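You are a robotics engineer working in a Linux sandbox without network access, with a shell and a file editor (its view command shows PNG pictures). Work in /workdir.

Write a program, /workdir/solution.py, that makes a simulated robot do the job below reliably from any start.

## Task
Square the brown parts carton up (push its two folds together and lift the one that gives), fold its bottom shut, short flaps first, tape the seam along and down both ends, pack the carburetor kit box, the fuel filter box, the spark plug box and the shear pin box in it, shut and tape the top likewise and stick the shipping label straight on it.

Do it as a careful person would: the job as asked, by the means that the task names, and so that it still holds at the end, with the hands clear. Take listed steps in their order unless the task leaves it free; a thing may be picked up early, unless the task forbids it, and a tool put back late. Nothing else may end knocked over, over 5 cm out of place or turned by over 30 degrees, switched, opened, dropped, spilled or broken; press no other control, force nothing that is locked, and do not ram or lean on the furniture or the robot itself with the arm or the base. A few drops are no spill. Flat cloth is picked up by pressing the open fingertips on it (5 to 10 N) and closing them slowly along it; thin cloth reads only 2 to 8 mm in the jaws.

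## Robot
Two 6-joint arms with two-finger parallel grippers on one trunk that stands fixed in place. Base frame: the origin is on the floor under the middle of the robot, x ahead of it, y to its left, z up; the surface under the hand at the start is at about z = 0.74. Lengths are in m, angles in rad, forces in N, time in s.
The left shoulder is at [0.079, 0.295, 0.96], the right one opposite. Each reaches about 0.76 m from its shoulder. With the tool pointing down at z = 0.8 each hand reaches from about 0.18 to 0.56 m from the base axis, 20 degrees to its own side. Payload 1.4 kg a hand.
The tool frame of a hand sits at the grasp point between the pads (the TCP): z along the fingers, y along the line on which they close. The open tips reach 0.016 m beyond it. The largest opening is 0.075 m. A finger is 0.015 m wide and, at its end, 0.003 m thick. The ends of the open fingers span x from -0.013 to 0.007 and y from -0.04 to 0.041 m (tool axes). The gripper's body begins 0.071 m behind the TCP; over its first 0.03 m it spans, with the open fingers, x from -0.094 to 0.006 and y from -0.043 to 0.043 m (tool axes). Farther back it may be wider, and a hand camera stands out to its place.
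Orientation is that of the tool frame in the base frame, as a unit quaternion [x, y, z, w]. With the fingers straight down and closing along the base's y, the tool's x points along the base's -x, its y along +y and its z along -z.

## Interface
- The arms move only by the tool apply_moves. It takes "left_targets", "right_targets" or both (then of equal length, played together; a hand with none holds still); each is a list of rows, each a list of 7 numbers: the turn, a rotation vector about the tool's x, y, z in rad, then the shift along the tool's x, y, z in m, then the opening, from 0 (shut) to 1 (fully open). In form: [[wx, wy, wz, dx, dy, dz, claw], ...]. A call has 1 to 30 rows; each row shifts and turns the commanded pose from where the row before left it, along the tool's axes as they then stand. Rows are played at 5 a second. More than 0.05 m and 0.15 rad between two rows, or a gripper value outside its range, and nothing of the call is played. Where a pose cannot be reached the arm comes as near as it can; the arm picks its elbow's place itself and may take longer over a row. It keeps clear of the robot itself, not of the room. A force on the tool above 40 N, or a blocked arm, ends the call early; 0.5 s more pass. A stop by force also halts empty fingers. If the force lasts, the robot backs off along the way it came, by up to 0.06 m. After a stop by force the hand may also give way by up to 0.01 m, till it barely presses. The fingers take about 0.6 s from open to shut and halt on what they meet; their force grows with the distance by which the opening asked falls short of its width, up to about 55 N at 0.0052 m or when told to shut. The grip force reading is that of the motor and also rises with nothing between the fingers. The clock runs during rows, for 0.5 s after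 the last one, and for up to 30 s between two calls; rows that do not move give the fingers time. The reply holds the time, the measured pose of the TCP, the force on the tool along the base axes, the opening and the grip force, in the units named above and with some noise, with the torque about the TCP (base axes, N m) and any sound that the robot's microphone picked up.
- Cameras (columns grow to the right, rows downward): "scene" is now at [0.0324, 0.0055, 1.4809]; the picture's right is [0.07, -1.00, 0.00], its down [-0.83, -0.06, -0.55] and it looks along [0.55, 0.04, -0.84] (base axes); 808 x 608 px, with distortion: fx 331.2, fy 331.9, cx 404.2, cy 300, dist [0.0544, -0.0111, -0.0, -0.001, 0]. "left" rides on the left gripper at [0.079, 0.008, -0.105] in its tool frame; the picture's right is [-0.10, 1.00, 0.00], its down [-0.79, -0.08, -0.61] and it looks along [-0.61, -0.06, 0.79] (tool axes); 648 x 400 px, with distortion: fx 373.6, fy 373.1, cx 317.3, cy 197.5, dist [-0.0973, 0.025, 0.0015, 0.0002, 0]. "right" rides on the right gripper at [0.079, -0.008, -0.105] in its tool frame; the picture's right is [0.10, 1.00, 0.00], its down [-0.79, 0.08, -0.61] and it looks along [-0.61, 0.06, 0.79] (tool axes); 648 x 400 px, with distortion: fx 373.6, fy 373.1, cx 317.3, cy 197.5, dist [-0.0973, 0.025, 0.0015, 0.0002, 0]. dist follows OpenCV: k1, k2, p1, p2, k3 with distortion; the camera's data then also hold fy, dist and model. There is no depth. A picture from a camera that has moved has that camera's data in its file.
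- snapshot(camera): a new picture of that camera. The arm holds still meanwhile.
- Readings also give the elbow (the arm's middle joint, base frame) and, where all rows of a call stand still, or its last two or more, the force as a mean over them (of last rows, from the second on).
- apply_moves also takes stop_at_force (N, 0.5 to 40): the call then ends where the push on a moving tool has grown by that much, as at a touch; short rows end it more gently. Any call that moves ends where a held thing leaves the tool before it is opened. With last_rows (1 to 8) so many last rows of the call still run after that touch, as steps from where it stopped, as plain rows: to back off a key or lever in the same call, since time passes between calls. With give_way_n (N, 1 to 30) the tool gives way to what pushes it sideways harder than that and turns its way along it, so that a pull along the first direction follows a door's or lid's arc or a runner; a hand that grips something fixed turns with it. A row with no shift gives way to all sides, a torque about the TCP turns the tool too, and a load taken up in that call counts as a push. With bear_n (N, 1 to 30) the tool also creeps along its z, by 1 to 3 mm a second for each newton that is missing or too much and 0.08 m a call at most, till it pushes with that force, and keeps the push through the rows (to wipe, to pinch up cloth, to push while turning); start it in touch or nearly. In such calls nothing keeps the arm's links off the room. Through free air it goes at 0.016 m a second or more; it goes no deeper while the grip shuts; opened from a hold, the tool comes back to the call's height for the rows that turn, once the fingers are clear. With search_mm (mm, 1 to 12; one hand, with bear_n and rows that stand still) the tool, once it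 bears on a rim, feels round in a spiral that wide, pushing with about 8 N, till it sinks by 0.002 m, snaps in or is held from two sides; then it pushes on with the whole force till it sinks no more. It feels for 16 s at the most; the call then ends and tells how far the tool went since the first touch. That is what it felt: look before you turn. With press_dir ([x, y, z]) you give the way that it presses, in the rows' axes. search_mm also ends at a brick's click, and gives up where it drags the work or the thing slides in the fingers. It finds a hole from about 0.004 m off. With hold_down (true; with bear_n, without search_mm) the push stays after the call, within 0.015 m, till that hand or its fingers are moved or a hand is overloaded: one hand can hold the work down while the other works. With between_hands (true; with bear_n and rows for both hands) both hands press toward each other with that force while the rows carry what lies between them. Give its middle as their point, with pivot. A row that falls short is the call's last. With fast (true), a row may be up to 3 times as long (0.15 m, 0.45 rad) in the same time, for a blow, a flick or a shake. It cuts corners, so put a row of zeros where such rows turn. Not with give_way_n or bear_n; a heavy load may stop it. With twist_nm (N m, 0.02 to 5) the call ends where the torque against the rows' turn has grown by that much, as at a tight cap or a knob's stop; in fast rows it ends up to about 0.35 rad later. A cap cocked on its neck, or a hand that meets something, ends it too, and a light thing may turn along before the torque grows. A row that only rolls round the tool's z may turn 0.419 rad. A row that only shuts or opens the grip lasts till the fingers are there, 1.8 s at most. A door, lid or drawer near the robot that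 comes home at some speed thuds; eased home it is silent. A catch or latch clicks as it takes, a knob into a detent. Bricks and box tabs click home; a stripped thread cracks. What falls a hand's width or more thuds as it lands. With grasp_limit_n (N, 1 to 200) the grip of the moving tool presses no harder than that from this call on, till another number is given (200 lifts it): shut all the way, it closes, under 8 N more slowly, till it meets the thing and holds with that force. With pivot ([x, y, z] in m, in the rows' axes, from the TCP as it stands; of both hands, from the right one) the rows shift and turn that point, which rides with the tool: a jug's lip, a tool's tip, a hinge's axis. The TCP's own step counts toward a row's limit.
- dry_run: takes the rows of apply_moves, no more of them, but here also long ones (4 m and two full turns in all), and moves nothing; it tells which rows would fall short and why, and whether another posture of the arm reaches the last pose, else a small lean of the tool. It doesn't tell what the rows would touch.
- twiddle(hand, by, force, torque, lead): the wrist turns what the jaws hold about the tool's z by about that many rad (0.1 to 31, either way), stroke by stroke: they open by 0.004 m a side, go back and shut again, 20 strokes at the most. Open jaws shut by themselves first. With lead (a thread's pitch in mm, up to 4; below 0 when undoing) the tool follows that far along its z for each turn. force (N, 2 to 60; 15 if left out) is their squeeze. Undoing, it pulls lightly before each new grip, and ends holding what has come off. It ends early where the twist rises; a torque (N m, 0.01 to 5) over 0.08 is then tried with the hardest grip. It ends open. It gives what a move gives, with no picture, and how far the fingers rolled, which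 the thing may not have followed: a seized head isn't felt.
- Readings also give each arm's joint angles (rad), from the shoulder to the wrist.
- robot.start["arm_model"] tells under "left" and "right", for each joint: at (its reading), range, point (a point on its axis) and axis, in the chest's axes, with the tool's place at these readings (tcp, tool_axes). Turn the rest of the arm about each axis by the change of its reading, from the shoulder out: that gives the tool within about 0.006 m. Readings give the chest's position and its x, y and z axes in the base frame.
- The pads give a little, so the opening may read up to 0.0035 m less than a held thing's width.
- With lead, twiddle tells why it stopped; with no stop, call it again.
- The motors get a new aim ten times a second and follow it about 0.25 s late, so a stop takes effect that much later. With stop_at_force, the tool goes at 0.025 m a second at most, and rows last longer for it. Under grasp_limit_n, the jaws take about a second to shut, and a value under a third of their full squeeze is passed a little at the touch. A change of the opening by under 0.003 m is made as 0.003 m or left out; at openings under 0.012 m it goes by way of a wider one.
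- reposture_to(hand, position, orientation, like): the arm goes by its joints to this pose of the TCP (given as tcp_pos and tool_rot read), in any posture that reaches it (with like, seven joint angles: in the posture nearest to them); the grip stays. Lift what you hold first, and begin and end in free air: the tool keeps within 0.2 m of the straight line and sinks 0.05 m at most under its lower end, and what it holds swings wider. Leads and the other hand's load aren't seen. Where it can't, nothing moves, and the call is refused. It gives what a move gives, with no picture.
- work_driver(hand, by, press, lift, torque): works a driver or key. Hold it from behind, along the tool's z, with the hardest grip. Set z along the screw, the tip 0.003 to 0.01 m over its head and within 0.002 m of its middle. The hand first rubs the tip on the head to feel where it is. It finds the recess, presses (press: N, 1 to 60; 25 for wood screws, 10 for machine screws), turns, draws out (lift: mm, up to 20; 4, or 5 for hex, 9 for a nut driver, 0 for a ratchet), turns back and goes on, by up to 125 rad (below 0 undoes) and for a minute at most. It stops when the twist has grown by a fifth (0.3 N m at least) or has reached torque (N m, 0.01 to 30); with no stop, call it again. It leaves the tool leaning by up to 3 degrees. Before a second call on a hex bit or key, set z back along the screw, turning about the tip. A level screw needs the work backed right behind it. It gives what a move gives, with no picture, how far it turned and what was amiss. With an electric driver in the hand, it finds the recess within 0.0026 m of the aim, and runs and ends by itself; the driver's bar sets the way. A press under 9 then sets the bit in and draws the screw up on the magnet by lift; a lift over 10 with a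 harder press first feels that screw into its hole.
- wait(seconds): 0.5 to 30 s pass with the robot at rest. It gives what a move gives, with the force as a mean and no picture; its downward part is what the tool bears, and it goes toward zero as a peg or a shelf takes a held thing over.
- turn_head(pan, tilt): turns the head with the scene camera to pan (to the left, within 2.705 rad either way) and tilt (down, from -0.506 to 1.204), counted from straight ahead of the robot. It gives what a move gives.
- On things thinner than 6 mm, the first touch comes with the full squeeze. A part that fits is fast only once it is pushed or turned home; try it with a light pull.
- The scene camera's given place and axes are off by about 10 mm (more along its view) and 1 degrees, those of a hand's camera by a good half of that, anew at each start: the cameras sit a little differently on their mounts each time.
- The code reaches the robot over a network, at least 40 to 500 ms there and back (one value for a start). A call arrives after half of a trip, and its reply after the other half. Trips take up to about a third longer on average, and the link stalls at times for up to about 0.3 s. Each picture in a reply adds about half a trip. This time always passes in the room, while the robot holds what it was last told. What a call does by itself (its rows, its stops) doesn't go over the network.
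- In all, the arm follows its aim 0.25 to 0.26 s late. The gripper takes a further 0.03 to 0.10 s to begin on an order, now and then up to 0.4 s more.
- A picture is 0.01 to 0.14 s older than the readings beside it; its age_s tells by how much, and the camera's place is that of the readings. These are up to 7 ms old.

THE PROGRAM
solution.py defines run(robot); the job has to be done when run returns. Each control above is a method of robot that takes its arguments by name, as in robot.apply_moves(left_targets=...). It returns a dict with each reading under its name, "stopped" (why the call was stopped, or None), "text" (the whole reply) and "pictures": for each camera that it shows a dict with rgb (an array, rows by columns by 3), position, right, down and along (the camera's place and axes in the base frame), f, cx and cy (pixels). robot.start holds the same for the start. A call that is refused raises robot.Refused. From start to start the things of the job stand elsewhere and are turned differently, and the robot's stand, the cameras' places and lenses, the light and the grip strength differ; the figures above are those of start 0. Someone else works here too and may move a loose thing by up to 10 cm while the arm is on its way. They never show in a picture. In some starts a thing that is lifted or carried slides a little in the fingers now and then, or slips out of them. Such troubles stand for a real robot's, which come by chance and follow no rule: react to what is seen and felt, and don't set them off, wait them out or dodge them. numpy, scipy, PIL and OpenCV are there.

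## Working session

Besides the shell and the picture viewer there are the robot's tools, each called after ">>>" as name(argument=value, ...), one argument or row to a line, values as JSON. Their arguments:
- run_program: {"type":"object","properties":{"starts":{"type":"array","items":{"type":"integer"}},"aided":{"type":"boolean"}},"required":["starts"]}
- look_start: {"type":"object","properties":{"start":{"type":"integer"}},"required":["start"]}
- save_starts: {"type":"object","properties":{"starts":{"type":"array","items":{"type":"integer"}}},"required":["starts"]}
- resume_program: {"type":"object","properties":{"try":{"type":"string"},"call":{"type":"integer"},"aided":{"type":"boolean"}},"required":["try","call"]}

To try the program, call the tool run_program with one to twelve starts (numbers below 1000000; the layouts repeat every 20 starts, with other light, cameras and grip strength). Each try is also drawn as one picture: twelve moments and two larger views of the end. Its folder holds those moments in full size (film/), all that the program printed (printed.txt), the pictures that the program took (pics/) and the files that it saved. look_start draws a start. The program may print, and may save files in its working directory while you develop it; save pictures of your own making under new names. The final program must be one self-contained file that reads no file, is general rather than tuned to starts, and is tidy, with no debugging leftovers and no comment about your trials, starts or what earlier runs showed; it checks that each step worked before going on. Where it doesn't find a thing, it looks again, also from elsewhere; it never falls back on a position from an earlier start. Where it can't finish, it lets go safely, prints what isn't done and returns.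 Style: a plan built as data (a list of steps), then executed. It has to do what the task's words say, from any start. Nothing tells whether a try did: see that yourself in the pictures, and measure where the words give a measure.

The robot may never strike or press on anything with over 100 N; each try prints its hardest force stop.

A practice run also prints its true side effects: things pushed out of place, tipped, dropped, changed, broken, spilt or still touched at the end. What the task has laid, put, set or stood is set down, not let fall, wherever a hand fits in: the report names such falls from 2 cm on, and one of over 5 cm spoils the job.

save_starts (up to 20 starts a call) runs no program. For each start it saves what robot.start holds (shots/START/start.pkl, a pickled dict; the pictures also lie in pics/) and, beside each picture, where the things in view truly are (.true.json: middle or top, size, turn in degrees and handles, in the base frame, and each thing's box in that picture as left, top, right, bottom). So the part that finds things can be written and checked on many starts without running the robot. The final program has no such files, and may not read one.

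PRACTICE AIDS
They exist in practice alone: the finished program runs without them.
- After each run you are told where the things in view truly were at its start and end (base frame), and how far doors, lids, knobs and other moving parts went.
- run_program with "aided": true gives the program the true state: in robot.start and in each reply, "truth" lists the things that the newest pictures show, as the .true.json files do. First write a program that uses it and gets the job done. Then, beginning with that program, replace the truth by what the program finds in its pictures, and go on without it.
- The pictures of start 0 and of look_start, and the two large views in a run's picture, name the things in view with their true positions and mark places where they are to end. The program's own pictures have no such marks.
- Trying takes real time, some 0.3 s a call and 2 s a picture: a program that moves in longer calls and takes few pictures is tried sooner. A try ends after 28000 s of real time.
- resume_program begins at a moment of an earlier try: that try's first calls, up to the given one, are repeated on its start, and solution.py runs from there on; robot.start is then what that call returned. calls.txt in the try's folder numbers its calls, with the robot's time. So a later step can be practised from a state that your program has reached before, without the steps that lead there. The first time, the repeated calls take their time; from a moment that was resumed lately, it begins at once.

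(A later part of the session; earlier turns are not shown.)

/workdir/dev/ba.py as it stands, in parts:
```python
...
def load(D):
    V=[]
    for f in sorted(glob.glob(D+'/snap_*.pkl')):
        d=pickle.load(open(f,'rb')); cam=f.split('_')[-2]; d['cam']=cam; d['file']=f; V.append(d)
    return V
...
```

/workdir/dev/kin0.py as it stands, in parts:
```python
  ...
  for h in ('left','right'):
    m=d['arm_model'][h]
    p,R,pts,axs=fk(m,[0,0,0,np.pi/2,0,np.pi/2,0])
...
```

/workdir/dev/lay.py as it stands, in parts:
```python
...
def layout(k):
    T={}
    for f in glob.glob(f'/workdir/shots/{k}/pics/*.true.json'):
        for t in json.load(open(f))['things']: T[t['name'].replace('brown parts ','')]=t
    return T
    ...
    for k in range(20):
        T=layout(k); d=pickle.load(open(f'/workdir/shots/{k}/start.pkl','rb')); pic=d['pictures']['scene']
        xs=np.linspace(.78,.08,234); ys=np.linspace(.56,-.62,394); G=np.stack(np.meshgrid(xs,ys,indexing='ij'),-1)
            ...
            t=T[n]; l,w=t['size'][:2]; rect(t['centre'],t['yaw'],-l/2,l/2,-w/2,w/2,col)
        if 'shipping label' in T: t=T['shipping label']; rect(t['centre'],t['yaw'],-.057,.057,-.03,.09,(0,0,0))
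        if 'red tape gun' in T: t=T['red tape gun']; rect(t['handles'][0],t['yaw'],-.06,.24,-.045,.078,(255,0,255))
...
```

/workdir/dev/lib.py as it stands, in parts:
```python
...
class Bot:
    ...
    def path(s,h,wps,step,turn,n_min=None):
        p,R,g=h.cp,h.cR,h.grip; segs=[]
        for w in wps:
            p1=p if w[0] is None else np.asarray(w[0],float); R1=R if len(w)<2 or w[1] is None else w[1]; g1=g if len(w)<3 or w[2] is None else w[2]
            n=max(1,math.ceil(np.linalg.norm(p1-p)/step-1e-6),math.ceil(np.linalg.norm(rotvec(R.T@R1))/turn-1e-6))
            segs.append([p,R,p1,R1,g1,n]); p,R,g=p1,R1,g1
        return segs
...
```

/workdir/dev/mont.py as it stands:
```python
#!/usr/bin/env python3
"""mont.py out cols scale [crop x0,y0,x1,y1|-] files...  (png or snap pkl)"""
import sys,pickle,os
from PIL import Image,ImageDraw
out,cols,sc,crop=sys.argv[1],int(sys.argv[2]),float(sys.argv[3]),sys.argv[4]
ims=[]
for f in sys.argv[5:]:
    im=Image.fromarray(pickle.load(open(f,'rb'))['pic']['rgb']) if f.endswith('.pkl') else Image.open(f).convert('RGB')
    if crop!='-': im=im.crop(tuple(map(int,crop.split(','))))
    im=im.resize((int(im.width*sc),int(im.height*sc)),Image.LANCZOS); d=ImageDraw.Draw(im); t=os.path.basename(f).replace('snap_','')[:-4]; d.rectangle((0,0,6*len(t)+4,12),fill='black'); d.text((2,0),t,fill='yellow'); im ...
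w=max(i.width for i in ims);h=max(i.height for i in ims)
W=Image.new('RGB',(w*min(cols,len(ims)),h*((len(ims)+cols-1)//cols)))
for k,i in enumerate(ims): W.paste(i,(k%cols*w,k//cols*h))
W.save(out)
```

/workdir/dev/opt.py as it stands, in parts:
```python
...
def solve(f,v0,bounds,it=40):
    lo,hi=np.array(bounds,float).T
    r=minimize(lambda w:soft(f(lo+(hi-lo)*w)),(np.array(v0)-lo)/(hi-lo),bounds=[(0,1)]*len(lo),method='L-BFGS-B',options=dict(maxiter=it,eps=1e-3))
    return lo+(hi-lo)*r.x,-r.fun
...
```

View /workdir/pics/a.png

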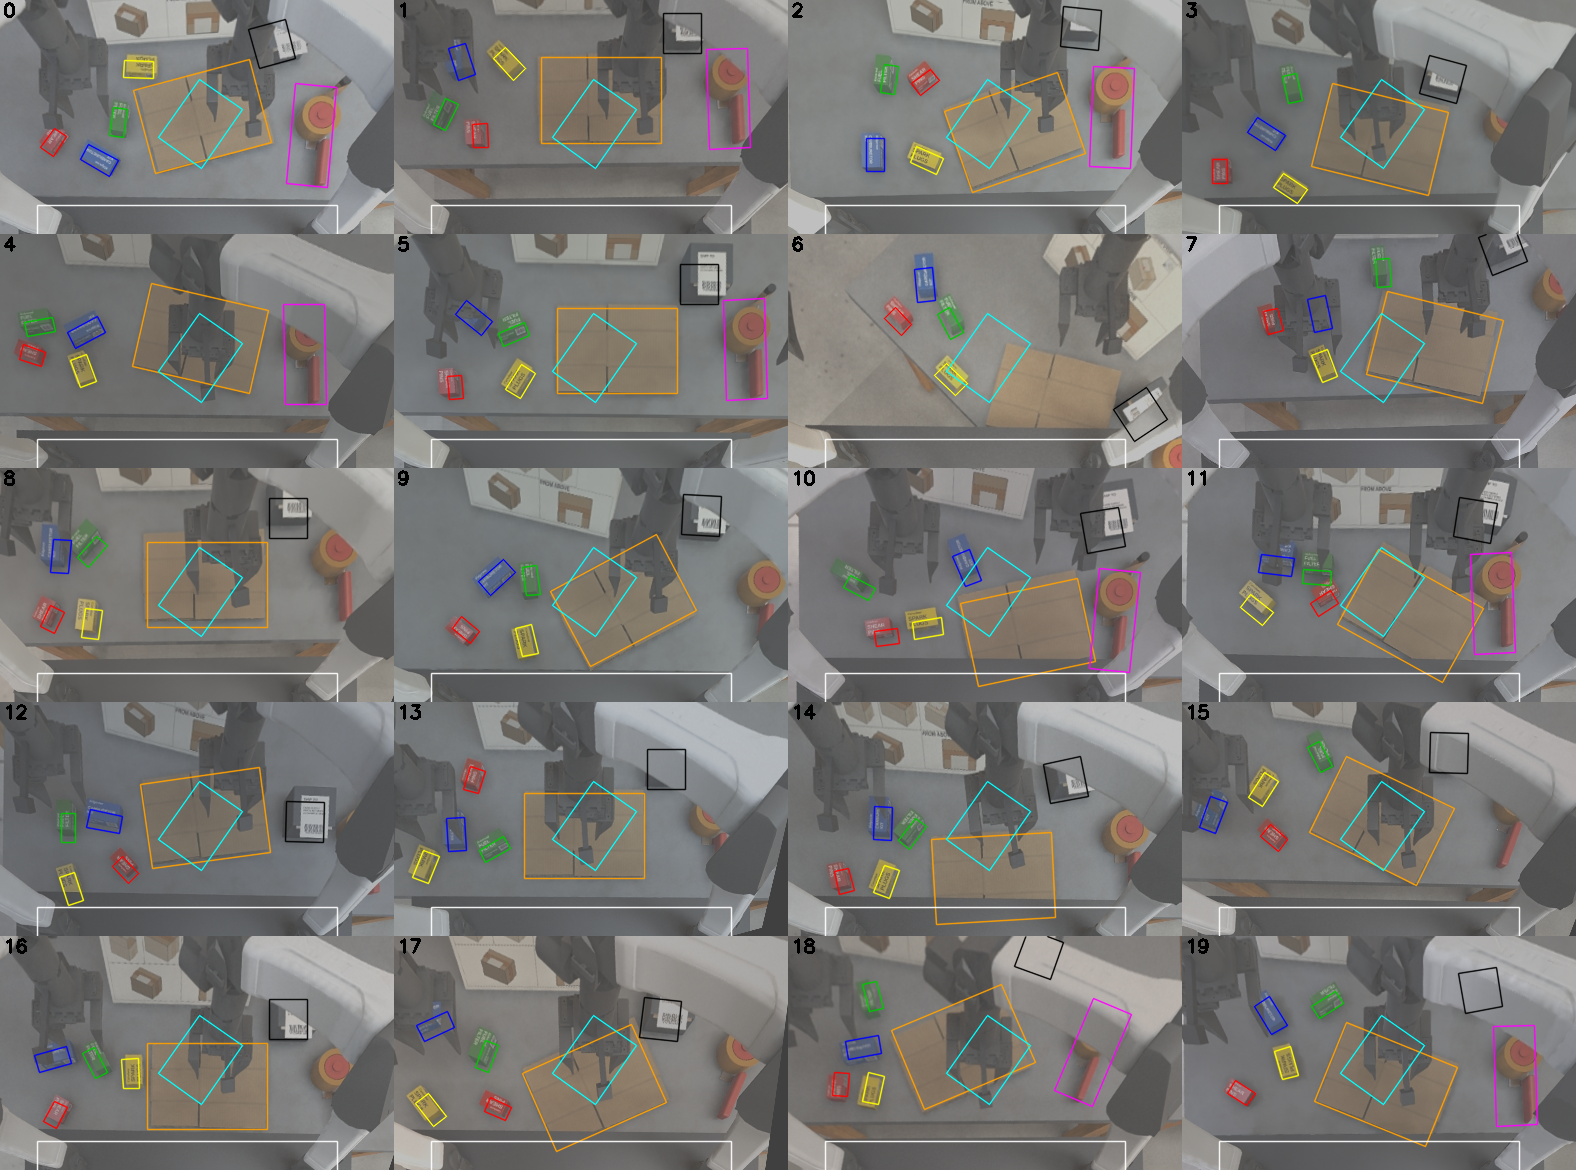

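```bash
cd /workdir; python3 - <<'E'
import pickle,sys
sys.path.insert(0,'dev')
from lay import *
d=pickle.load(open('shots/8/start.pkl','rb'))
for k,v in d.items():
    if k not in('pictures','arm_model','text'): print(k,repr(v)[:150])
print({k:(v if k!='rgb' else v.shape) for k,v in d['pictures']['left'].items()})
print({round(layout(k)['carton']['foot_top_z'][0],4) for k in range(20)},{layout(k).get('shipping label',{}).get('centre',[0,0,0])[2] for k in range(20)})
E
head -c 1500 runs/061_start8/calls.txt; python3 dev/mont.py pics/a.png 2 0.9 - runs/061_start{8,3,11,15}/snap_012_scene_.pkl
```

```text
stopped None
t 0.0
left_tcp_pos [0.3742, 0.2766, 0.9553]
left_tool_rot [0.0, 1.0, 0.003, 0.005]
left_force [-1.3, 0.1, -0.5]
left_ft_torque [0.01, 0.04, -0.01]
left_opening 0.075
left_grasp_force 0.1
left_joint angles [0.068, 0.328, 0.0, 1.539, 1.267, 1.58, 0.07]
left_elbow [0.1651, 0.2931, 1.21]
right_tcp_pos [0.2662, -0.0605, 0.9992]
right_tool_rot [0.0, 1.0, 0.001, 0.002]
right_force [0.5, 0.1, -0.6]
right_ft_torque [0.0, -0.01, 0.02]
right_opening 0.075
right_grasp_force 0.1
right_joint angles [0.764, 0.286, 0.0, 1.421, 1.431, 1.573, 0.764]
right_elbow [0.128, -0.235, 1.2129]
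chest position [0.0001, 0.0001, 0.96]
chest axes [[1.0, 0.0, 0.0], [0.0, 1.0, 0.0], [0.0, 0.0, 1.0]]
head pan, tilt [0.093, 1.051]
{'position': array([0.2938, 0.2833, 1.0592]), 'right': array([0.0967, 0.9953, 0.0088]), 'down': array([ 0.7808, -0.0813,  0.6194]), 'along': array([ 0.6172, -0.0531, -0.785 ]), 'f': 373.6, 'cx': 317.3, 'cy': 197.5, 'fy': 373.1, 'dist': array([-0.0973,  0.025 ,  0.0015,  0.0002,  0.    ]), 'model': 'radial', 'age_s': 0.034, 'rgb': (400, 648, 3)}
1 2.6 s apply_moves
2 2.6 s snapshot
3 3.8 s turn_head
4 3.9 s snapshot
5 5.2 s turn_head
6 5.3 s snapshot
7 6.9 s turn_head
8 7.0 s snapshot
9 8.3 s turn_head
10 8.4 s snapshot
11 9.6 s turn_head
12 9.8 s snapshot
13 14.6 s apply_moves
14 14.7 s snapshot
15 15.9 s apply_moves
16 15.9 s snapshot
17 16.0 s snapshot
18 17.3 s apply_moves
19 17.3 s snapshot
20 18.1 s apply_moves
21 18.2 s snapshot
22 19.0 s apply_moves
23 19.1 s snapshot
24 20.1 s apply_moves
25 20.2 s snapshot
26 20.3 s snapshot
27 21.5 s apply_moves
28 21.6 s snapshot
29 23.0 s apply_moves
30 23.2 s snapshot
31 24.5 s apply_moves
32 24.6 s snapshot
33 26.4 s apply_moves
34 26.4 s snapshot
35 26.5 s snapshot
36 27.4 s apply_moves
37 27.5 s snapshot
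38 28.3 s apply_moves
39 28.4 s snapshot
40 29.2 s apply_moves
41 29.2 s snapshot
42 30.0 s apply_moves
43 30.1 s snapshot
44 30.2 s snapshot
45 35.8 s apply_moves
46 40.4 s apply_moves
47 40.5 s snapshot
48 41.7 s apply_moves
49 41.8 s snapshot
50 41.9 s snapshot
51 43.5 s apply_moves
52 43.6 s snapshot
53 45.0 s apply_moves
54 45.1 s snapshot
55 46.5 s apply_moves
56 46.6 s snapshot
57 48.4 s apply_moves
58 48.5 s snapshot
59 48.6 s snapshot
60 49.8 s apply_moves
61 49.9 s snapshot
62 51.3 s apply_moves
63 51.4 s snapshot
64 52.6 s apply_moves
65 52.7 s snapshot
66 54.1 s apply_moves
67 54.1 s snapshot
68 54.3 s snapshot
69 55.5 s apply_moves
70 55.6 s snapshot
71 57.6 s apply_moves
72 57.9 s snapshot
73 58.7 s apply_moves
74 58.8 s snapshot
75 59.6 s apply_moves
7Traceback (most recent call last):
  File "<stdin>", line 8, in <module>
KeyError: 'carton'
```

View /workdir/pics/a.png

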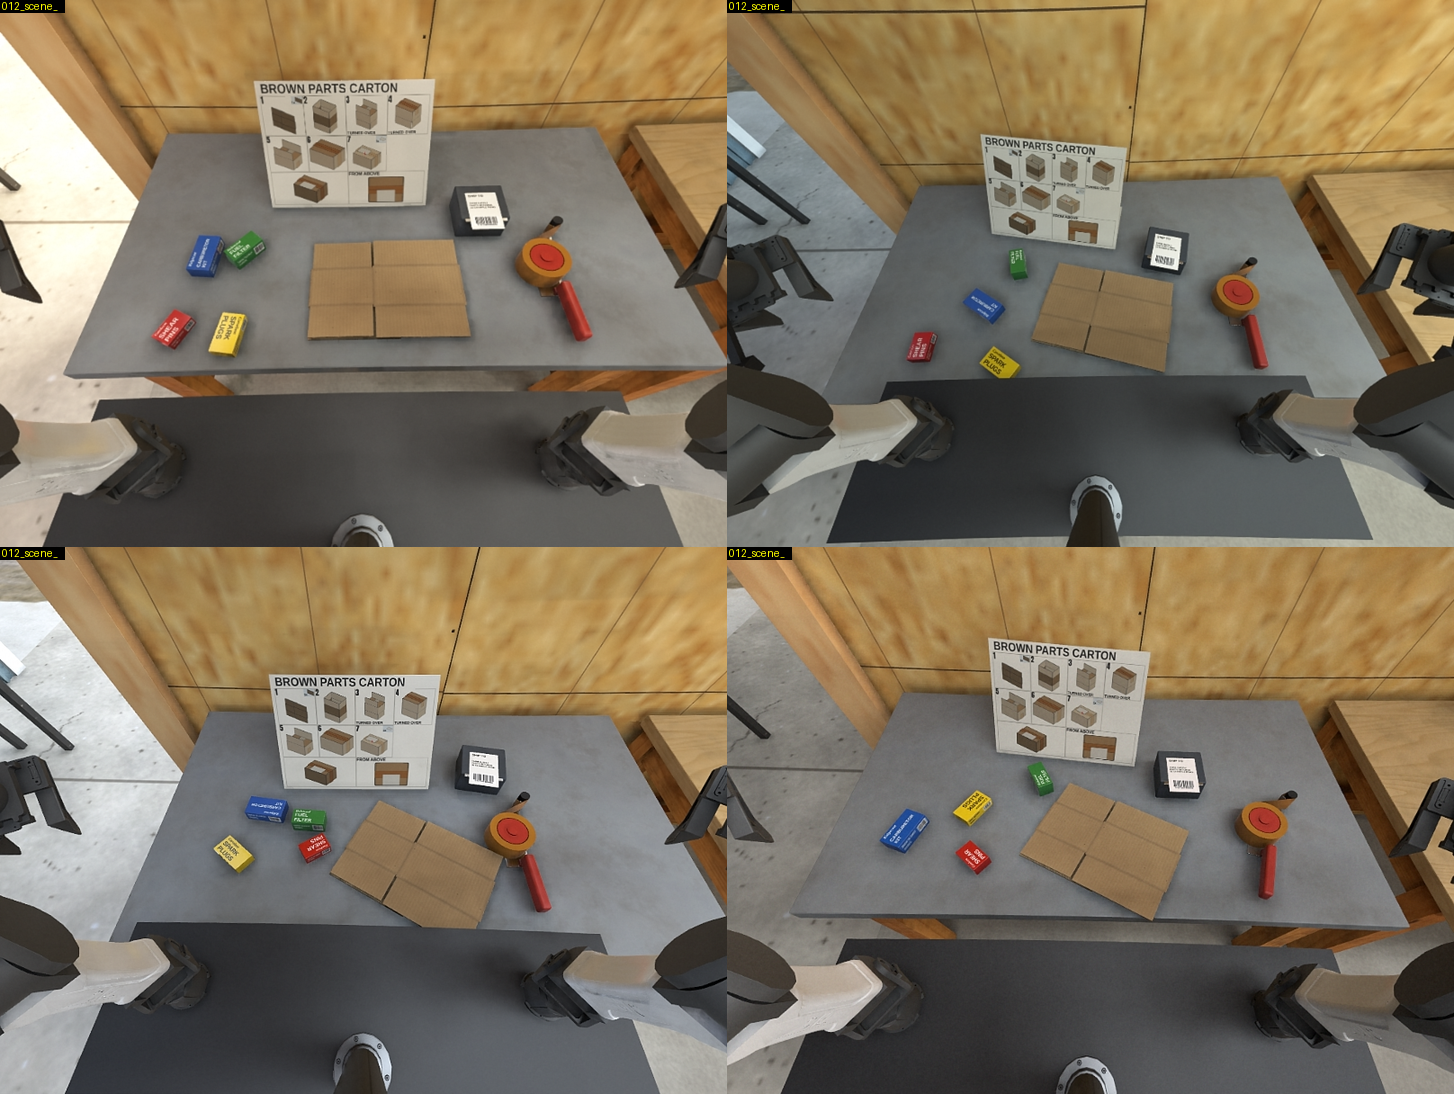

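```bash
mkdir -p /workdir/src /workdir/build; cd /workdir/src
cat > 10_geometry.py <<'E'
"""Square a flat carton, shut and tape its bottom, pack four boxes, shut and tape its top, label it.

The job is the list PLAN at the end of this file. Lengths are in m, forces in N and angles in
degrees, except for joint angles, which are in rad. All places are in the robot's base frame.
"""
import math
from dataclasses import dataclass, field, replace

import cv2
import numpy as np
from scipy.linalg import block_diag
from scipy.optimize import minimize
from scipy.spatial.transform import Rotation


class Trouble(Exception):
    """A step did not go as it should."""


# ---------------------------------------------------------------------------------------------
# Geometry
# ---------------------------------------------------------------------------------------------

X, Y, Z = np.eye(3)
NOTHING = np.zeros(3)
TABLE = .74


def vec(*values):
    return np.array(values, float)


def size(v):
    return float(np.linalg.norm(v))


def unit(v):
    return v / size(v)


def sin(angle):
    return math.sin(math.radians(angle))


def cos(angle):
    return math.cos(math.radians(angle))


def atan(y, x):
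    return math.degrees(math.atan2(y, x))


def heading(v):
    return atan(v[1], v[0])


def level(angle):
    """The level direction with this heading."""
    return vec(cos(angle), sin(angle), 0)


def nearest(angle, target, period=360):
    """The angle that is equivalent to this one and nearest to the target."""
    return (angle - target + period / 2) % period - period / 2 + target


def at_height(point, z):
    return vec(point[0], point[1], z)


def from_rotvec(w):
    return cv2.Rodrigues(np.asarray(w, float))[0]


def to_rotvec(matrix):
    return Rotation.from_matrix(matrix).as_rotvec()


def spin(axis, angle):
    return from_rotvec(axis * math.radians(angle))


def blend(first, second, share):
    """The orientation part way from the first to the second."""
    return first @ from_rotvec(to_rotvec(first.T @ second) * share)


def frame(z, x):
    """Axes with this z, and with x as near to the given one as it can be."""
    z = unit(z)
    x = unit(x - z * (x @ z))
    return np.c_[x, np.cross(z, x), z]


def tool(bearing, tilt, roll=0):
    """A hand that leans from straight down toward a bearing; at roll 0 its camera is behind."""
    return spin(Z, bearing) @ spin(Y, -tilt) @ frame(-Z, -X) @ spin(Z, roll)


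def tool_along(value, table):
    """The hand for a value between those of a table {value: (bearing, tilt, roll)}."""
    return tool(*[np.interp(value, list(table), column) for column in zip(*table.values())])


@dataclass
class Block:
    """A cuboid."""
    middle: np.ndarray
    axes: np.ndarray
    half: np.ndarray

    def corners(self):
        signs = np.array([(i, j, k) for i in (-1, 1) for j in (-1, 1) for k in (-1, 1)])
        return self.middle + (signs * self.half) @ self.axes.T

    def gap(self, balls):
        """The least distance to balls, which are rows of x, y, z and radius."""
        beyond = np.abs((balls[:, :3] - self.middle) @ self.axes) - self.half
        outside = np.linalg.norm(np.maximum(beyond, 0), axis=1)
        return float((outside + np.minimum(beyond.max(1), 0) - balls[:, 3]).min())

    def floor_gap(self, other):
        """The distance between the outlines of two upright blocks, as seen from above."""
        a, b = self.corners(), other.corners()
        sides = np.c_[self.axes[:, :2], other.axes[:, :2]]
        a, b = a @ sides, b @ sides
        return float(np.maximum(a.min(0) - b.max(0), b.min(0) - a.max(0)).max())


def upright(place, bearing, length, width, height, foot=TABLE):
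    return Block(at_height(place, foot + height / 2), spin(Z, bearing), vec(length, width, height) / 2)


def ball_row(start, end, radius, count):
    return np.c_[np.linspace(start, end, count), np.full(count, radius)]


def ball_gap(a, b):
    return float((np.linalg.norm(a[:, None, :3] - b[None, :, :3], axis=2) - a[:, None, 3] - b[:, 3]).min())


E
cat > 20_arm.py <<'E'
# ---------------------------------------------------------------------------------------------
# The arms
# ---------------------------------------------------------------------------------------------

LOW = vec(-2.583, -1.536, .3, -1.536, .035, -2.059)
HIGH = vec(3.019, 2.059, 3.054, 1.536, 3.107, 2.059)
STIFFNESS = vec(80, 80, 80, 10, 10, 10)      # N m / rad, of the motors
FLEX = vec(.0005, .0005, .001, .012, .012, .012)   # rad / N m, behind the motors
FRICTION = vec(0, 0, 0, 0, 0, 0)             # N m
FLANGE = np.array([[0., 0, 1], [0, 1, 0], [-1, 0, 0]])
WIDEST = .075
TIP = vec(0, 0, .016)
TCP = NOTHING
BASE_PLATE = Block(vec(0, 0, .835), np.eye(3), vec(.16, .44, .015))


def chain(side, q):
    """The TCP, the tool's axes, and a point on and the axis of each joint (side 1 is left)."""
    axes = (-side * Z, Y, Y, Y, side * Z, -side * X)
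    zeros = (0, 0, math.pi / 2, 0, math.pi / 2, 0)
    links = ((.02, 0, 0), (0, 0, .264), (.245, 0, .06), (.074, 0, 0), (0, 0, 0), (.1663, 0, -.044))
    point, turn, points, hinges = vec(.06, side * .3, .96), np.eye(3), [], []
    for angle, axis, zero, link in zip(q, axes, zeros, links):
        points.append(point)
        hinges.append(turn @ axis)
        turn = turn @ from_rotvec(axis * (angle - zero))
        point = point + turn @ link
    return point, turn @ FLANGE, np.array(points), np.array(hinges)


def solve_joints(side, point, turn):
    """The joints for a pose, regardless of their ranges. Beyond its reach the arm is stretched."""
    wrist = point - turn @ vec(.044, 0, .1663) - vec(.06, side * .3, .96)
    swing = math.atan2(wrist[1], wrist[0])
    hand = from_rotvec(-swing * Z) @ turn @ FLANGE.T
    sway, pitch = math.asin(np.clip(hand[1, 0], -1, 1)), math.atan2(-hand[2, 0], hand[0, 0])
    rest = from_rotvec(-sway * Z) @ from_rotvec(-pitch * Y) @ hand
    out = math.hypot(wrist[0], wrist[1]) - .02 - .074 * math.cos(pitch)
    up = wrist[2] + .074 * math.sin(pitch)
    upper, fore = .264, math.hypot(.245, .06)
    span = (out ** 2 + up ** 2 - upper ** 2 - fore ** 2) / (2 * upper * fore)
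    bend = math.acos(np.clip(span, -1, 1))
    shoulder = math.atan2(out, up) - math.atan2(fore * math.sin(bend), upper + fore * math.cos(bend))
    elbow = bend + math.atan2(.06, .245)
    nod = nearest(pitch - shoulder - elbow + math.pi / 2, 0, 2 * math.pi)
    return vec(-side * swing, shoulder, elbow - max(0, span - 1), nod, math.pi / 2 + side * sway,
               -side * math.atan2(rest[2, 1], rest[1, 1]))


def leeway(q):
    """How far the joints are from the ends of their ranges."""
    return float(min((q - LOW).min(), (HIGH - q).min()))


def weight_torque(side, q):
    """What the arm's own weight exerts on each joint."""
    point, turn, joints, hinges = chain(side, q)
    masses = ((1., (joints[1] + joints[2]) / 2), (.9, (joints[2] + joints[3]) / 2),
              (.4, (joints[3] + joints[4]) / 2), (.35, joints[4]), (.55, point - turn @ vec(.04, 0, .09)))
    torque = np.zeros(6)
    for n, (mass, middle) in enumerate(masses, 2):
        torque[:n] += (np.cross(middle - joints[:n], -9.81 * mass * Z) * hinges[:n]).sum(1)
    return torque


def hand_balls(opening):
    """Balls that fill a hand, in the tool frame."""
    finger = ((0, .003, .009, .007), (-.008, .005, -.006, .011), (-.004, .007, -.026, .011),
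              (-.026, .008, -.026, .014), (-.008, .011, -.05, .015), (-.04, .011, -.048, .016),
              (-.076, .012, -.055, .017))
    balls = [(x, s * (opening / 2 + y), z, r) for x, y, z, r in finger for s in (-1, 1)]
    balls += [(x, y, -.086, .024) for x in (-.072, -.016) for y in (-.022, .022)]
    balls += [(-.044, 0, -.115, .032), (-.044, 0, -.155, .032), (.02, 0, -.108, .011),
              (.055, 0, -.12, .011), (.088, 0, -.12, .019)]
    return np.array(balls)


def arm_balls(side, q, opening, load=None):
    """Balls that fill an arm and its load. The last seven are the upper arm."""
    point, turn, joints, hinges = chain(side, q)
    hand = hand_balls(opening) if load is None else np.r_[hand_balls(opening), load]
    motor = side * hinges[4]
    crook = joints[2] - np.cross(hinges[2], unit(joints[3] - joints[2])) * .055
    return np.r_[np.c_[point + hand[:, :3] @ turn.T, hand[:, 3]],
                 ball_row(joints[4], joints[4] + motor * .055, .032, 3),
                 ball_row(joints[3], joints[4] + motor * .04, .032, 3),
                 ball_row(joints[3], crook, .036, 8), ball_row(joints[2], joints[1], .042, 7)]


def body_gap(balls):
    """How far an arm is from the robot's base plate and head mast."""
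    mast = (np.hypot(balls[:, 0] + .04, balls[:, 1]) - balls[:, 3]).min() - .04
    return min(BASE_PLATE.gap(balls[:-7]), mast)


@dataclass
class Goal:
    """The tool's point `at` is to rest at `place` and exert `push` (and `twist`) there."""
    place: np.ndarray
    turn: np.ndarray
    grip: float = None
    push: np.ndarray = field(default_factory=NOTHING.copy)
    at: np.ndarray = field(default_factory=TIP.copy)
    twist: np.ndarray = field(default_factory=NOTHING.copy)

    def joints(self, side):
        return solve_joints(side, self.place - self.turn @ self.at, self.turn)

    def shifted(self, step, **changes):
        return replace(self, place=self.place + step, **changes)


class Arm:
    """One arm: its readings, its commanded pose, and how both differ from where it truly is."""

    def __init__(self, name, side):
        self.name, self.side = name, side
        self.offset, self.flex = np.zeros(6), FLEX.copy()
        self.reading = self.opening = self.aim = None
        self.grip = 1.
        self.load = None       # balls that fill what the hand holds, in the tool frame

    def read(self, reply):
        self.reading = np.delete(reply[self.name + '_joint angles'], 2)
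        self.opening = reply[self.name + '_opening']

    def relax(self, reply):
        """Take the measured pose as the commanded one, as the robot does after a stop."""
        self.aim = (np.array(reply[self.name + '_tcp_pos']),
                    Rotation.from_quat(reply[self.name + '_tool_rot']).as_matrix())

    def aim_joints(self):
        return solve_joints(self.side, *self.aim)

    def torque(self):
        return STIFFNESS * (self.aim_joints() - self.reading)

    def joints(self):
        return self.reading + self.offset + self.flex * (weight_torque(self.side, self.reading) - self.torque())

    def turn(self):
        return chain(self.side, self.joints())[1]

    def point(self, at=TIP):
        point, turn = chain(self.side, self.joints())[:2]
        return point + turn @ at

    def here(self, at=TIP, **changes):
        return Goal(self.point(at), self.turn(), at=at, **changes)

    def balls(self, q=None):
        return arm_balls(self.side, self.joints() if q is None else q, self.opening, self.load)

    def command(self, goal):
        """The joints to ask for, so that the soft arm reaches a goal and exerts its force."""
        q = goal.joints(self.side)
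        if leeway(q) < -.15:
            raise Trouble(f'the {self.name} hand cannot reach there')
        joints, hinges = chain(self.side, q)[2:]
        torque = np.cross(hinges, goal.place - joints) @ goal.push + hinges @ goal.twist
        q = q - self.offset - self.flex * (weight_torque(self.side, q) - torque) + torque / STIFFNESS
        return np.clip(q, LOW + .005, HIGH - .005)


E
cat > 30_camera.py <<'E'
# ---------------------------------------------------------------------------------------------
# Cameras, and their calibration together with the arms
# ---------------------------------------------------------------------------------------------

class View:
    """A picture, with the camera's pose as it was read and as it truly was."""

    def __init__(self, picture, arm=None):
        self.rgb = picture['rgb']
        self.lens = np.array([[picture['f'], 0, picture['cx']], [0, picture['fy'], picture['cy']], [0, 0, 1]])
        self.bend = np.array(picture['dist'], float)
        self.told = np.array(picture['position']), np.c_[picture['right'], picture['down'], picture['along']]
        self.place, self.axes = self.told
        self.side = arm.side if arm else 0
        if arm:
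            self.reading = arm.reading
            self.strain = weight_torque(arm.side, arm.reading) - arm.torque()
            self.hand = chain(arm.side, arm.reading)[:2]

    def pose(self, errors):
        """The true pose, given the mount's shift and turn and the joints' offsets and flex."""
        place, axes = self.told
        if self.side:
            point, turn = chain(self.side, self.reading + errors[6:12] + errors[12:18] * self.strain)[:2]
            change = turn @ self.hand[1].T
            place, axes = point + change @ (place - self.hand[0]), change @ axes
        return place + axes @ errors[:3], axes @ from_rotvec(errors[3:6])

    def pixels(self, points):
        local = (np.reshape(points, (-1, 3)) - self.place) @ self.axes
        x, y = (local[:, :2] / np.maximum(local[:, 2:], .02)).clip(-1.6, 1.6).T
        k1, k2, p1, p2, k3 = self.bend
        r2 = x * x + y * y
        swell = 1 + r2 * (k1 + r2 * (k2 + r2 * k3))
        bent = np.c_[x * swell + 2 * p1 * x * y + p2 * (r2 + 2 * x * x),
                     y * swell + 2 * p2 * x * y + p1 * (r2 + 2 * y * y)]
        return bent * self.lens.diagonal()[:2] + self.lens[:2, 2]

    def slopes(self, pixels):
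        return cv2.undistortPoints(np.asarray(pixels, float).reshape(-1, 1, 2), self.lens, self.bend)[:, 0]

    def on_level(self, pixels, z):
        """Where the rays of these pixels meet the level plane at height z."""
        slopes = self.slopes(pixels)
        rays = np.c_[slopes, np.ones(len(slopes))] @ self.axes.T
        return self.place + rays * (z - self.place[2]) / rays[:, 2:]


def features(view):
    grey = cv2.cvtColor(view.rgb, cv2.COLOR_RGB2GRAY)
    keys, looks = cv2.SIFT_create(1500, contrastThreshold=.02).detectAndCompute(grey, None)
    if len(keys) < 10:
        return np.zeros((0, 2)), np.zeros((0, 128), np.float32)
    return view.slopes(np.array([key.pt for key in keys]) - .25), np.sqrt(looks / looks.sum(1, keepdims=True))


def matches(first, second):
    """Index pairs of the features that two pictures share."""
    (slopes_a, looks_a), (slopes_b, looks_b) = first, second
    if min(len(looks_a), len(looks_b)) < 10:
        return []
    unlike = 1 - looks_a @ looks_b.T
    rows, best = np.arange(len(unlike)), unlike.argmin(1)
    two = np.partition(unlike, 1, axis=1)
    moved = np.linalg.norm(slopes_a - slopes_b[best], axis=1) > .007
    rows = rows[(unlike.argmin(0)[best] == rows) & (two[:, 0] < .6 * two[:, 1]) & moved]
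    if len(rows) < 10:
        return []
    _, fits = cv2.findEssentialMat(slopes_a[rows], slopes_b[best[rows]], np.eye(3), cv2.RANSAC, .999, .003)
    if fits is None or fits.sum() < 10:
        return []
    rows = rows[fits.ravel() > 0]
    return list(zip(rows, best[rows]))


def sightings(views):
    """Marks that show in several views: for each sighting its mark, its view and its slopes."""
    found = [features(view) for view in views]
    parent = {}

    def root(key):
        while parent.setdefault(key, key) != key:
            parent[key] = key = parent[parent[key]]
        return key

    for i in range(len(views)):
        for j in range(i):
            for a, b in matches(found[i], found[j]):
                parent[root((i, *found[i][0][a]))] = root((j, *found[j][0][b]))
    tracks = {}
    for key in list(parent):
        tracks.setdefault(root(key), []).append(key)
    tracks = [track for track in tracks.values() if len({key[0] for key in track}) == len(track) > 2]
    if len(tracks) < 40:
        raise Trouble('the cameras see too little in common')
    table = np.array([(n, *key) for n, track in enumerate(tracks) for key in track])
    return table[:, 0].astype(int), table[:, 1].astype(int), table[:, 2:]


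class Calibration:
    """Bundle adjustment of the cameras' mounts and of the joints' offsets and flex."""
    PART = {0: slice(0, 6), 1: slice(6, 24), -1: slice(24, 42)}
    HAND = np.r_[[.004] * 3, [.008] * 3, [.025] * 3, [.04] * 3, FLEX * .3]
    SPREAD = np.r_[.007, .007, .012, [.013] * 3, HAND, HAND]
    USUAL = np.r_[np.zeros(18), FLEX, np.zeros(12), FLEX]
    JITTER = {0: [.0001] * 3 + [.0004] * 3, 1: [.0005] * 3 + [.002] * 3, -1: [.0005] * 3 + [.002] * 3}

    def __init__(self, views):
        self.views = views
        self.mark, self.view, self.slopes = sightings(views)
        self.spread = np.concatenate([self.SPREAD] + [self.JITTER[view.side] for view in views])
        self.usual = np.r_[self.USUAL, np.zeros(6 * len(views))]
        self.errors = self.usual.copy()
        self.heights = np.full(self.mark.max() + 1, np.nan)
        places, axes, _ = self.cameras()
        rays = np.einsum('kij,kj->ki', axes[self.view], np.c_[self.slopes, np.ones(len(self.slopes))])
        across = np.eye(3) - rays[:, :, None] * rays[:, None, :] / (rays ** 2).sum(1)[:, None, None]
        pull = self.per_mark(np.einsum('kij,kj->ki', across, places[self.view])) + 1e-4 * vec(.7, 0, .8)
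        self.points = np.linalg.solve(self.per_mark(across) + 1e-4 * np.eye(3), pull[..., None])[..., 0]
        self.adjust(40, 20, 10, 5, 3, 2, 1.5, 1, 1, 1)

    def per_mark(self, values):
        sums = np.zeros((len(self.heights), *values.shape[1:]))
        np.add.at(sums, self.mark, values)
        return sums

    def cameras(self):
        """All camera poses, and how they change with the errors."""
        places, axes, change = [], [], np.zeros((len(self.views), 6, len(self.errors)))
        for k, view in enumerate(self.views):
            part, own = self.PART[view.side], slice(42 + 6 * k, 48 + 6 * k)
            place, turn = view.pose(self.errors[part])
            for j, nudge in enumerate(np.eye(part.stop - part.start) * 1e-5, part.start):
                nudged = view.pose(self.errors[part] + nudge)
                twist = nudged[1] @ turn.T
                change[k, :, j] = np.r_[nudged[0] - place, twist[2, 1], twist[0, 2], twist[1, 0]] / 1e-5
            change[k, :, own] = np.eye(6)
            places.append(place + self.errors[own][:3])
            axes.append(from_rotvec(self.errors[own][3:]) @ turn)
        return np.array(places), np.array(axes), change.reshape(-1, len(self.errors))

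    def adjust(self, *tolerances):
        """One robust Gauss-Newton step for each tolerance, in pixels."""
        count = len(self.views)
        for tolerance in tolerances:
            places, axes, change = self.cameras()
            axes = axes[self.view]
            for settle in (True, True, False):
                rays = self.points[self.mark] - places[self.view]
                local = np.einsum('kj,kji->ki', rays, axes)
                depth = np.maximum(local[:, 2:], .05)
                miss = 370 * (self.slopes - local[:, :2] / depth)
                self.miss = np.linalg.norm(miss, axis=1)
                trust = (depth[:, 0] > .17) / (tolerance + self.miss ** 2 / tolerance) ** 2
                by_point = (axes.transpose(0, 2, 1)[:, :2] - (local[:, :2] / depth)[:, :, None]
                            * axes[:, None, :, 2]) * 370 / depth[:, :, None]
                firm = self.per_mark(np.einsum('k,kai,kaj->kij', trust, by_point, by_point)) + 100 * np.eye(3)
                pull = self.per_mark(np.einsum('k,kai,ka->ki', trust, by_point, miss))
                rise = self.heights - self.points[:, 2]
                hold = np.nan_to_num(1 / (.003 + rise ** 2 / .003) ** 2)
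                firm[:, 2, 2] += hold
                pull[:, 2] += hold * np.nan_to_num(rise)
                give = np.linalg.inv(firm)
                if settle:
                    self.points += np.einsum('nij,nj->ni', give, pull)
            by_camera = np.concatenate([-by_point, np.cross(by_point, rays[:, None, :])], 2)
            own, force = np.zeros((count, 6, 6)), np.zeros((count, 6))
            np.add.at(own, self.view, np.einsum('k,kai,kaj->kij', trust, by_camera, by_camera))
            np.add.at(force, self.view, np.einsum('k,kai,ka->ki', trust, by_camera, miss))
            link = np.zeros((count, 6, len(self.points), 3))
            link[self.view, :, self.mark] = np.einsum('k,kai,kaj->kij', trust, by_camera, by_point)
            passed = np.einsum('vinj,njk->vink', link, give, optimize=True).reshape(6 * count, -1)
            link = link.reshape(6 * count, -1)
            self.normal = change.T @ (block_diag(*own) - passed @ link.T) @ change + np.diag(self.spread ** -2)
            step = np.linalg.solve(self.normal, change.T @ (force.ravel() - passed @ pull.ravel())
                                   - (self.errors - self.usual) / self.spread ** 2)
            self.errors += step
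            self.points += np.einsum('nij,nj->ni', give, pull - (link.T @ (change @ step)).reshape(-1, 3))

    def sure_marks(self):
        """Which marks were seen well from both a hand and elsewhere."""
        from_hand = np.array([view.side != 0 for view in self.views])[self.view]
        return self.per_mark((self.miss < 1) * from_hand * 1.) >= 3

    def level_with(self, blocks):
        """Adjust again, with the marks on top of these blocks held at their known height."""
        for block in blocks:
            local = (self.points - block.middle) @ block.axes
            above = (np.abs(local[:, :2]) < block.half[:2] - .004).all(1)
            self.heights[above & (np.abs(local[:, 2] - block.half[2]) < .02)] = block.middle[2] + block.half[2]
        self.adjust(1, 1, 1, 1)

    def result(self):
        return {side: self.errors[part].copy() for side, part in self.PART.items()}


E
cat > 40_body.py <<'E'
# ---------------------------------------------------------------------------------------------
# Moving and looking
# ---------------------------------------------------------------------------------------------

class Body:
    """The robot, commanded in true places."""

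    def __init__(self, robot):
        self.robot = robot
        self.left, self.right = self.arms = Arm('left', 1), Arm('right', -1)
        self.errors = {side: Calibration.USUAL[part] for side, part in Calibration.PART.items()}
        self.heard = ''
        for arm in self.arms:
            arm.read(robot.start)
            arm.relax(robot.start)

    def call(self, name, **arguments):
        try:
            reply = getattr(self.robot, name)(**arguments)
        except self.robot.Refused as refusal:
            raise Trouble(f'the robot refused a move ({refusal})') from refusal
        if 'left_tcp_pos' in reply:
            for arm in self.arms:
                arm.read(reply)
        self.heard += ''.join(line for line in reply['text'].splitlines() if 'heard' in line)
        return reply

    def other(self, arm):
        return self.right if arm is self.left else self.left

    def wait(self, seconds):
        self.call('wait', seconds=seconds)

    def calibrate(self, errors):
        self.errors = errors
        for arm in self.arms:
            arm.offset, arm.flex = errors[arm.side][6:12], errors[arm.side][12:18]

    def look(self, arm=None):
        """A picture from the head, or from a hand."""
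        camera = arm.name if arm else 'scene'
        view = View(self.call('snapshot', camera=camera)['pictures'][camera], arm)
        view.place, view.axes = view.pose(self.errors[view.side])
        view.robot = np.concatenate([each.balls() for each in self.arms if each is not arm])
        return view

    def play(self, tracks, **options):
        """Send {arm: [(TCP, axes, grip), ...]} as rows."""
        count = max(map(len, tracks.values()))
        for start in range(0, count, 30):
            targets = {}
            for arm, track in tracks.items():
                rows = []
                for k in range(start, min(start + 30, count)):
                    point, turn, arm.grip = track[min(k, len(track) - 1)]
                    old_point, old_turn = arm.aim
                    rows.append([*to_rotvec(old_turn.T @ turn), *((point - old_point) @ old_turn), arm.grip])
                    arm.aim = point, turn
                targets[arm.name + '_targets'] = np.array(rows).tolist()
            reply = self.call('apply_moves', **targets, **options)
            short = [key for key in reply if 'hand out of reach' in key]
            if reply['stopped'] or short:
                for arm in tracks:
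                    arm.relax(reply)
                raise Trouble(f'a move ended early ({reply["stopped"] or short[0]})')

    def move(self, goals, step=.03, swing=.12, **options):
        """Take the hands along straight lines through {arm: [goal, ...]}, in step with each other."""
        tracks = {arm: [(*arm.aim, arm.grip)] for arm in goals}
        for k in range(max(map(len, goals.values()))):
            ends, rows = {}, 1
            for arm, track in tracks.items():
                goal = goals[arm][min(k, len(goals[arm]) - 1)]
                point, turn = chain(arm.side, arm.command(goal))[:2]
                ends[arm] = point, turn, track[-1][2] if goal.grip is None else goal.grip
                rows = max(rows, math.ceil(size(point - track[-1][0]) / step),
                           math.ceil(size(to_rotvec(track[-1][1].T @ turn)) / swing))
            for arm, (point, turn, grip) in ends.items():
                old_point, old_turn, _ = tracks[arm][-1]
                tracks[arm] += [(old_point + (point - old_point) * share, blend(old_turn, turn, share), grip)
                                for share in np.arange(1, rows + 1) / rows]
        self.play({arm: track[1:] for arm, track in tracks.items()}, **options)

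    def go(self, arm, *goals, **options):
        self.move({arm: list(goals)}, **options)

    def set_grip(self, arm, grip, **options):
        self.play({arm: [(*arm.aim, grip)] * 3}, **options)

    def travel(self, arm, goal, blocks=(), step=.04):
        """Take a hand through free air to a goal, by its joints and clear of everything."""
        end = arm.command(goal)
        grip = arm.grip if goal.grip is None else goal.grip
        route = find_route(arm, arm.aim_joints(), end, self.other(arm).balls(), blocks)
        track = []
        for a, b in zip(route, route[1:]):
            for rows in range(1, 200):
                poses = [chain(arm.side, q)[:2] for q in np.linspace(a, b, rows + 1)]
                if all(size(p[0] - q[0]) < step and np.trace(p[1].T @ q[1]) > 1 + 2 * math.cos(3.5 * step)
                       for p, q in zip(poses, poses[1:])):
                    break
            track += [(*pose, grip) for pose in poses[1:]]
        self.play({arm: track})

    def settle(self, goals, tolerance=.002):
        """Trim the commands until the free hands are at {arm: goal}; returns the trimmed goals."""
        trimmed = dict(goals)
        for _ in range(3):
            misses = {arm: goal.place - arm.point(goal.at) for arm, goal in goals.items()}
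            if max(map(size, misses.values())) < tolerance:
                break
            trimmed = {arm: goal.shifted(misses[arm].clip(-.01, .01)) for arm, goal in trimmed.items()}
            self.move({arm: [goal] for arm, goal in trimmed.items()})
        return trimmed


def clearance(balls, other, blocks):
    """How far an arm is from the table, the robot, the other arm and the blocks."""
    return min((balls[:, 2] - balls[:, 3]).min() - TABLE, body_gap(balls) + .01, ball_gap(balls, other) - .015,
               *(block.gap(balls) for block in blocks), 1)


def find_route(arm, start, end, other, blocks):
    """Joint waypoints from start to end that keep clear, or as clear as the two ends are."""
    def room(q):
        return clearance(arm.balls(q + arm.offset), other, blocks)

    ends = [(q, room(q)) for q in (start, end)]

    def shortfall(route):
        worst = 0
        for a, b in zip(route, route[1:]):
            for q in np.linspace(a, b, 3 + int(np.abs(b - a).max() / .08))[1:]:
                needed = min(.03, *(gap + .08 * max(0, np.abs(q - near).max() - .1) - .003 for near, gap in ends))
                worst = max(worst, needed - room(q))
                if worst > best[0]:
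                    return worst
        return worst

    def lifted(q, rise):
        point, turn = chain(arm.side, q)[:2]
        return np.clip(solve_joints(arm.side, point + Z * rise, turn), LOW + .03, HIGH - .03)

    routes = [[start, end]]
    for rise in (.05, .1, .16, .23):
        routes += [[start, lifted((start + end) / 2, rise), end], [start, lifted(start, rise), end],
                   [start, lifted(end, rise), end], [start, lifted(start, rise), lifted(end, rise), end]]
    chance = np.random.default_rng(0)
    for _ in range(60):
        via = np.clip(lifted((start + end) / 2, .12) + chance.normal(0, .35, 6), LOW + .1, HIGH - .1)
        routes.append([start, lifted(start, .07), via, lifted(end, .07), end])
    best = (.02, None)
    for route in routes:
        best = min(best, (shortfall(route), route), key=lambda pair: pair[0])
        if best[0] <= 0:
            break
    if best[1] is None:
        raise Trouble(f'the {arm.name} hand finds no free way')
    return best[1]


E
cat > /workdir/dev/build.py <<'E'
#!/usr/bin/env python3
"""build.py -> build/core.py (with #DEV lines) and build/final.py (without)"""
import glob,re
src=''.join(open(f).read() for f in sorted(glob.glob('/workdir/src/*.py')))
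open('/workdir/build/core.py','w').write(src+'\ndef note(*a,**k): pass\n')
open('/workdir/build/final.py','w').write(''.join(l for l in src.splitlines(True) if not l.rstrip().endswith('#DEV')))
E
cd /workdir; python3 dev/build.py; python3 - <<'E'
import sys,time; sys.path[:0]=['/workdir/build','/workdir/dev']
import core as C, lib, numpy as np
rng=np.random.default_rng(0)
for side in (1,-1):
    q=rng.uniform(C.LOW+.3,C.HIGH-.3); q[1]=.4;q[0]=.3; q[2]=1.5
    a=C.chain(side,q); b=lib.fk(side,q); print([abs(x-y).max() for x,y in zip(a,b)],abs(C.solve_joints(side,*a[:2])-q).max())
t=time.time()
for _ in range(1000): C.chain(1,q)
print(time.time()-t); t=time.time()
B=C.arm_balls(-1,q,.03)
for _ in range(1000): C.clearance(C.arm_balls(1,q,.03),B,[C.BASE_PLATE]*7)
print(time.time()-t,len(B))
E
```

```text
[np.float64(0.0), np.float64(0.0), np.float64(0.0), np.float64(0.0)] 4.440892098500626e-16
[np.float64(5.551115123125783e-17), np.float64(1.1102230246251565e-16), np.float64(0.0), np.float64(0.0)] 4.440892098500626e-16
0.06413102149963379
0.3483567237854004 44
```

```bash
cd /workdir; cat > dev/survey_opt.py <<'E'
import sys; sys.path[:0]=['/workdir/build']
from core import *
np.set_printoptions(precision=2,suppress=True,linewidth=150)
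rng=np.random.default_rng(1); side=-1
CAMP=vec(.079,.008*side,-.105); AL=unit(vec(-.61,-.06*side,.79)); DN=unit(vec(-.79,-.08*side,-.61)); RT=np.cross(DN,AL)
leaf=np.array([vec(.62+h*sin(27),y,.74+h*cos(27)) for h in np.linspace(.02,.28,5) for y in np.linspace(-.15,.25,7)])
def cam(q,e):
    p,R=chain(side,q+e[6:12]+e[12:18]*weight_torque(side,q))[:2]; return p+R@(CAMP+e[:3]),R@from_rotvec(e[3:6])
def J(q,tip=False):
    f=(lambda e:chain(side,q+e[6:12]+e[12:18]*weight_torque(side,q))[:2]) if tip else (lambda e:cam(q,e))
    p,R=f(np.zeros(18)); M=np.zeros((6,25))
    for j in range(18):
        a,B=f(np.eye(18)[j]*1e-5); M[:,j]=np.r_[a-p,to_rotvec(B@R.T)]/1e-5
    d=p-vec(.6,0,.85); M[:3,18:21]=np.eye(3); M[:3,21:24]=np.cross(np.eye(3),d).T; M[3:,21:24]=np.eye(3); M[:3,24]=d
    return M
cands=[]
while len(cands)<1200:
    v=(round(rng.uniform(.24,.5),2),round(rng.uniform(-.45,.12),2),round(rng.uniform(.88,1.1),2),rng.integers(-8,19)*5,rng.integers(0,15)*5,rng.integers(-22,23)*5)
    g=Goal(vec(*v[:3]),tool(*v[3:])); q=g.joints(side)
    if leeway(q)<.15: continue
    B=arm_balls(side,q,.075)
    if body_gap(B)<.04 or (B[:,2]-B[:,3]).min()<.865 or (B[:,0]+B[:,3]-(B[:,2]-.74)*.5).max()>.44 or (B[:,1]+B[:,3]).max()>.17: continue
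    p,R=cam(q,np.zeros(18)); l=(leaf-p)@R; x,y,z=l@RT,l@DN,l@AL
    if ((z>.2)&(abs(x/z)<.8)&(y/z>-.5)&(y/z<.25)).mean()<.6: continue
    M=J(q)/vec(.001,.001,.001,.0028,.0028,.0028)[:,None]; cands.append((v,q,M.T@M))
work=[((.4,-.1,.76),(15,28,0)),((.35,-.08,.92),(60,42,0)),((.5,-.12,.92),(85,35,10)),((.4,-.4,.76),(0,0,0)),((.4,-.08,.85),(0,30,0)),((.55,-.3,.82),(0,70,90)),((.35,.0,.9),(-35,35,0)),((.42,.02,.78),(35,5,0))]
W=[J(Goal(vec(*p),tool(*t)).joints(side),True)[:3] for p,t in work]
prior=np.diag(np.r_[Calibration.HAND,[.01]*3,[.004]*3,.1]**-2)
def score(ids):
    Cv=np.linalg.inv(prior+sum(cands[i][2] for i in ids)); return np.sqrt(np.mean([np.trace(w@Cv@w.T) for w in W]))*1e3
for n in (6,8,10):
    ids=list(rng.integers(0,len(cands),n))
    for rep in range(3):
        for k in range(n): ids[k]=min(range(len(cands)),key=lambda i:score(ids[:k]+[i]+ids[k+1:])+(i in ids[:k]+ids[k+1:]))
    print(n,round(score(ids),2))
    if n==8:
        import itertools
        park=Goal(vec(.25,-.5,1.04),tool(-30,25)).joints(side)
        best=min(itertools.permutations(ids),key=lambda o:sum(abs(a-b).max() for a,b in zip([park]+[cands[i][1] for i in o],[cands[i][1] for i in o]+[park])))
        for i in best: print(tuple(float(x) if k<3 else int(x) for k,x in enumerate(cands[i][0])),cands[i][1])
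E
time python3 dev/survey_opt.py
```

```text
6 1.41
8 1.19
(0.49, -0.01, 1.04, 85, 60, 85) [0.28 0.7  0.97 0.92 0.63 0.56]
(0.29, 0.01, 0.94, -25, 35, 20) [1.12 0.35 1.54 1.23 2.18 1.9 ]
(0.46, -0.03, 0.91, -30, 65, -80) [ 0.94  0.86  1.21  0.85  2.69 -0.07]
(0.35, 0.03, 0.91, 20, 70, 50) [ 1.02  0.13  2.54 -0.67  2.19  1.14]
(0.38, -0.29, 0.92, 20, 70, 5) [-0.26 -0.44  2.87 -0.43  1.   -0.15]
(0.24, -0.3, 0.97, 10, 45, -105) [ 0.45 -1.3   2.64  1.03  1.76 -1.64]
(0.48, -0.28, 0.97, 50, 15, -50) [ 0.07  0.38  1.35  1.23  1.38 -1.66]
(0.24, -0.26, 0.92, 80, 65, 95) [-0.6   0.28  2.24  1.34  0.6  -0.73]
10 1.07
real	0m15.064s
user	0m15.140s
sys	0m0.064s
```

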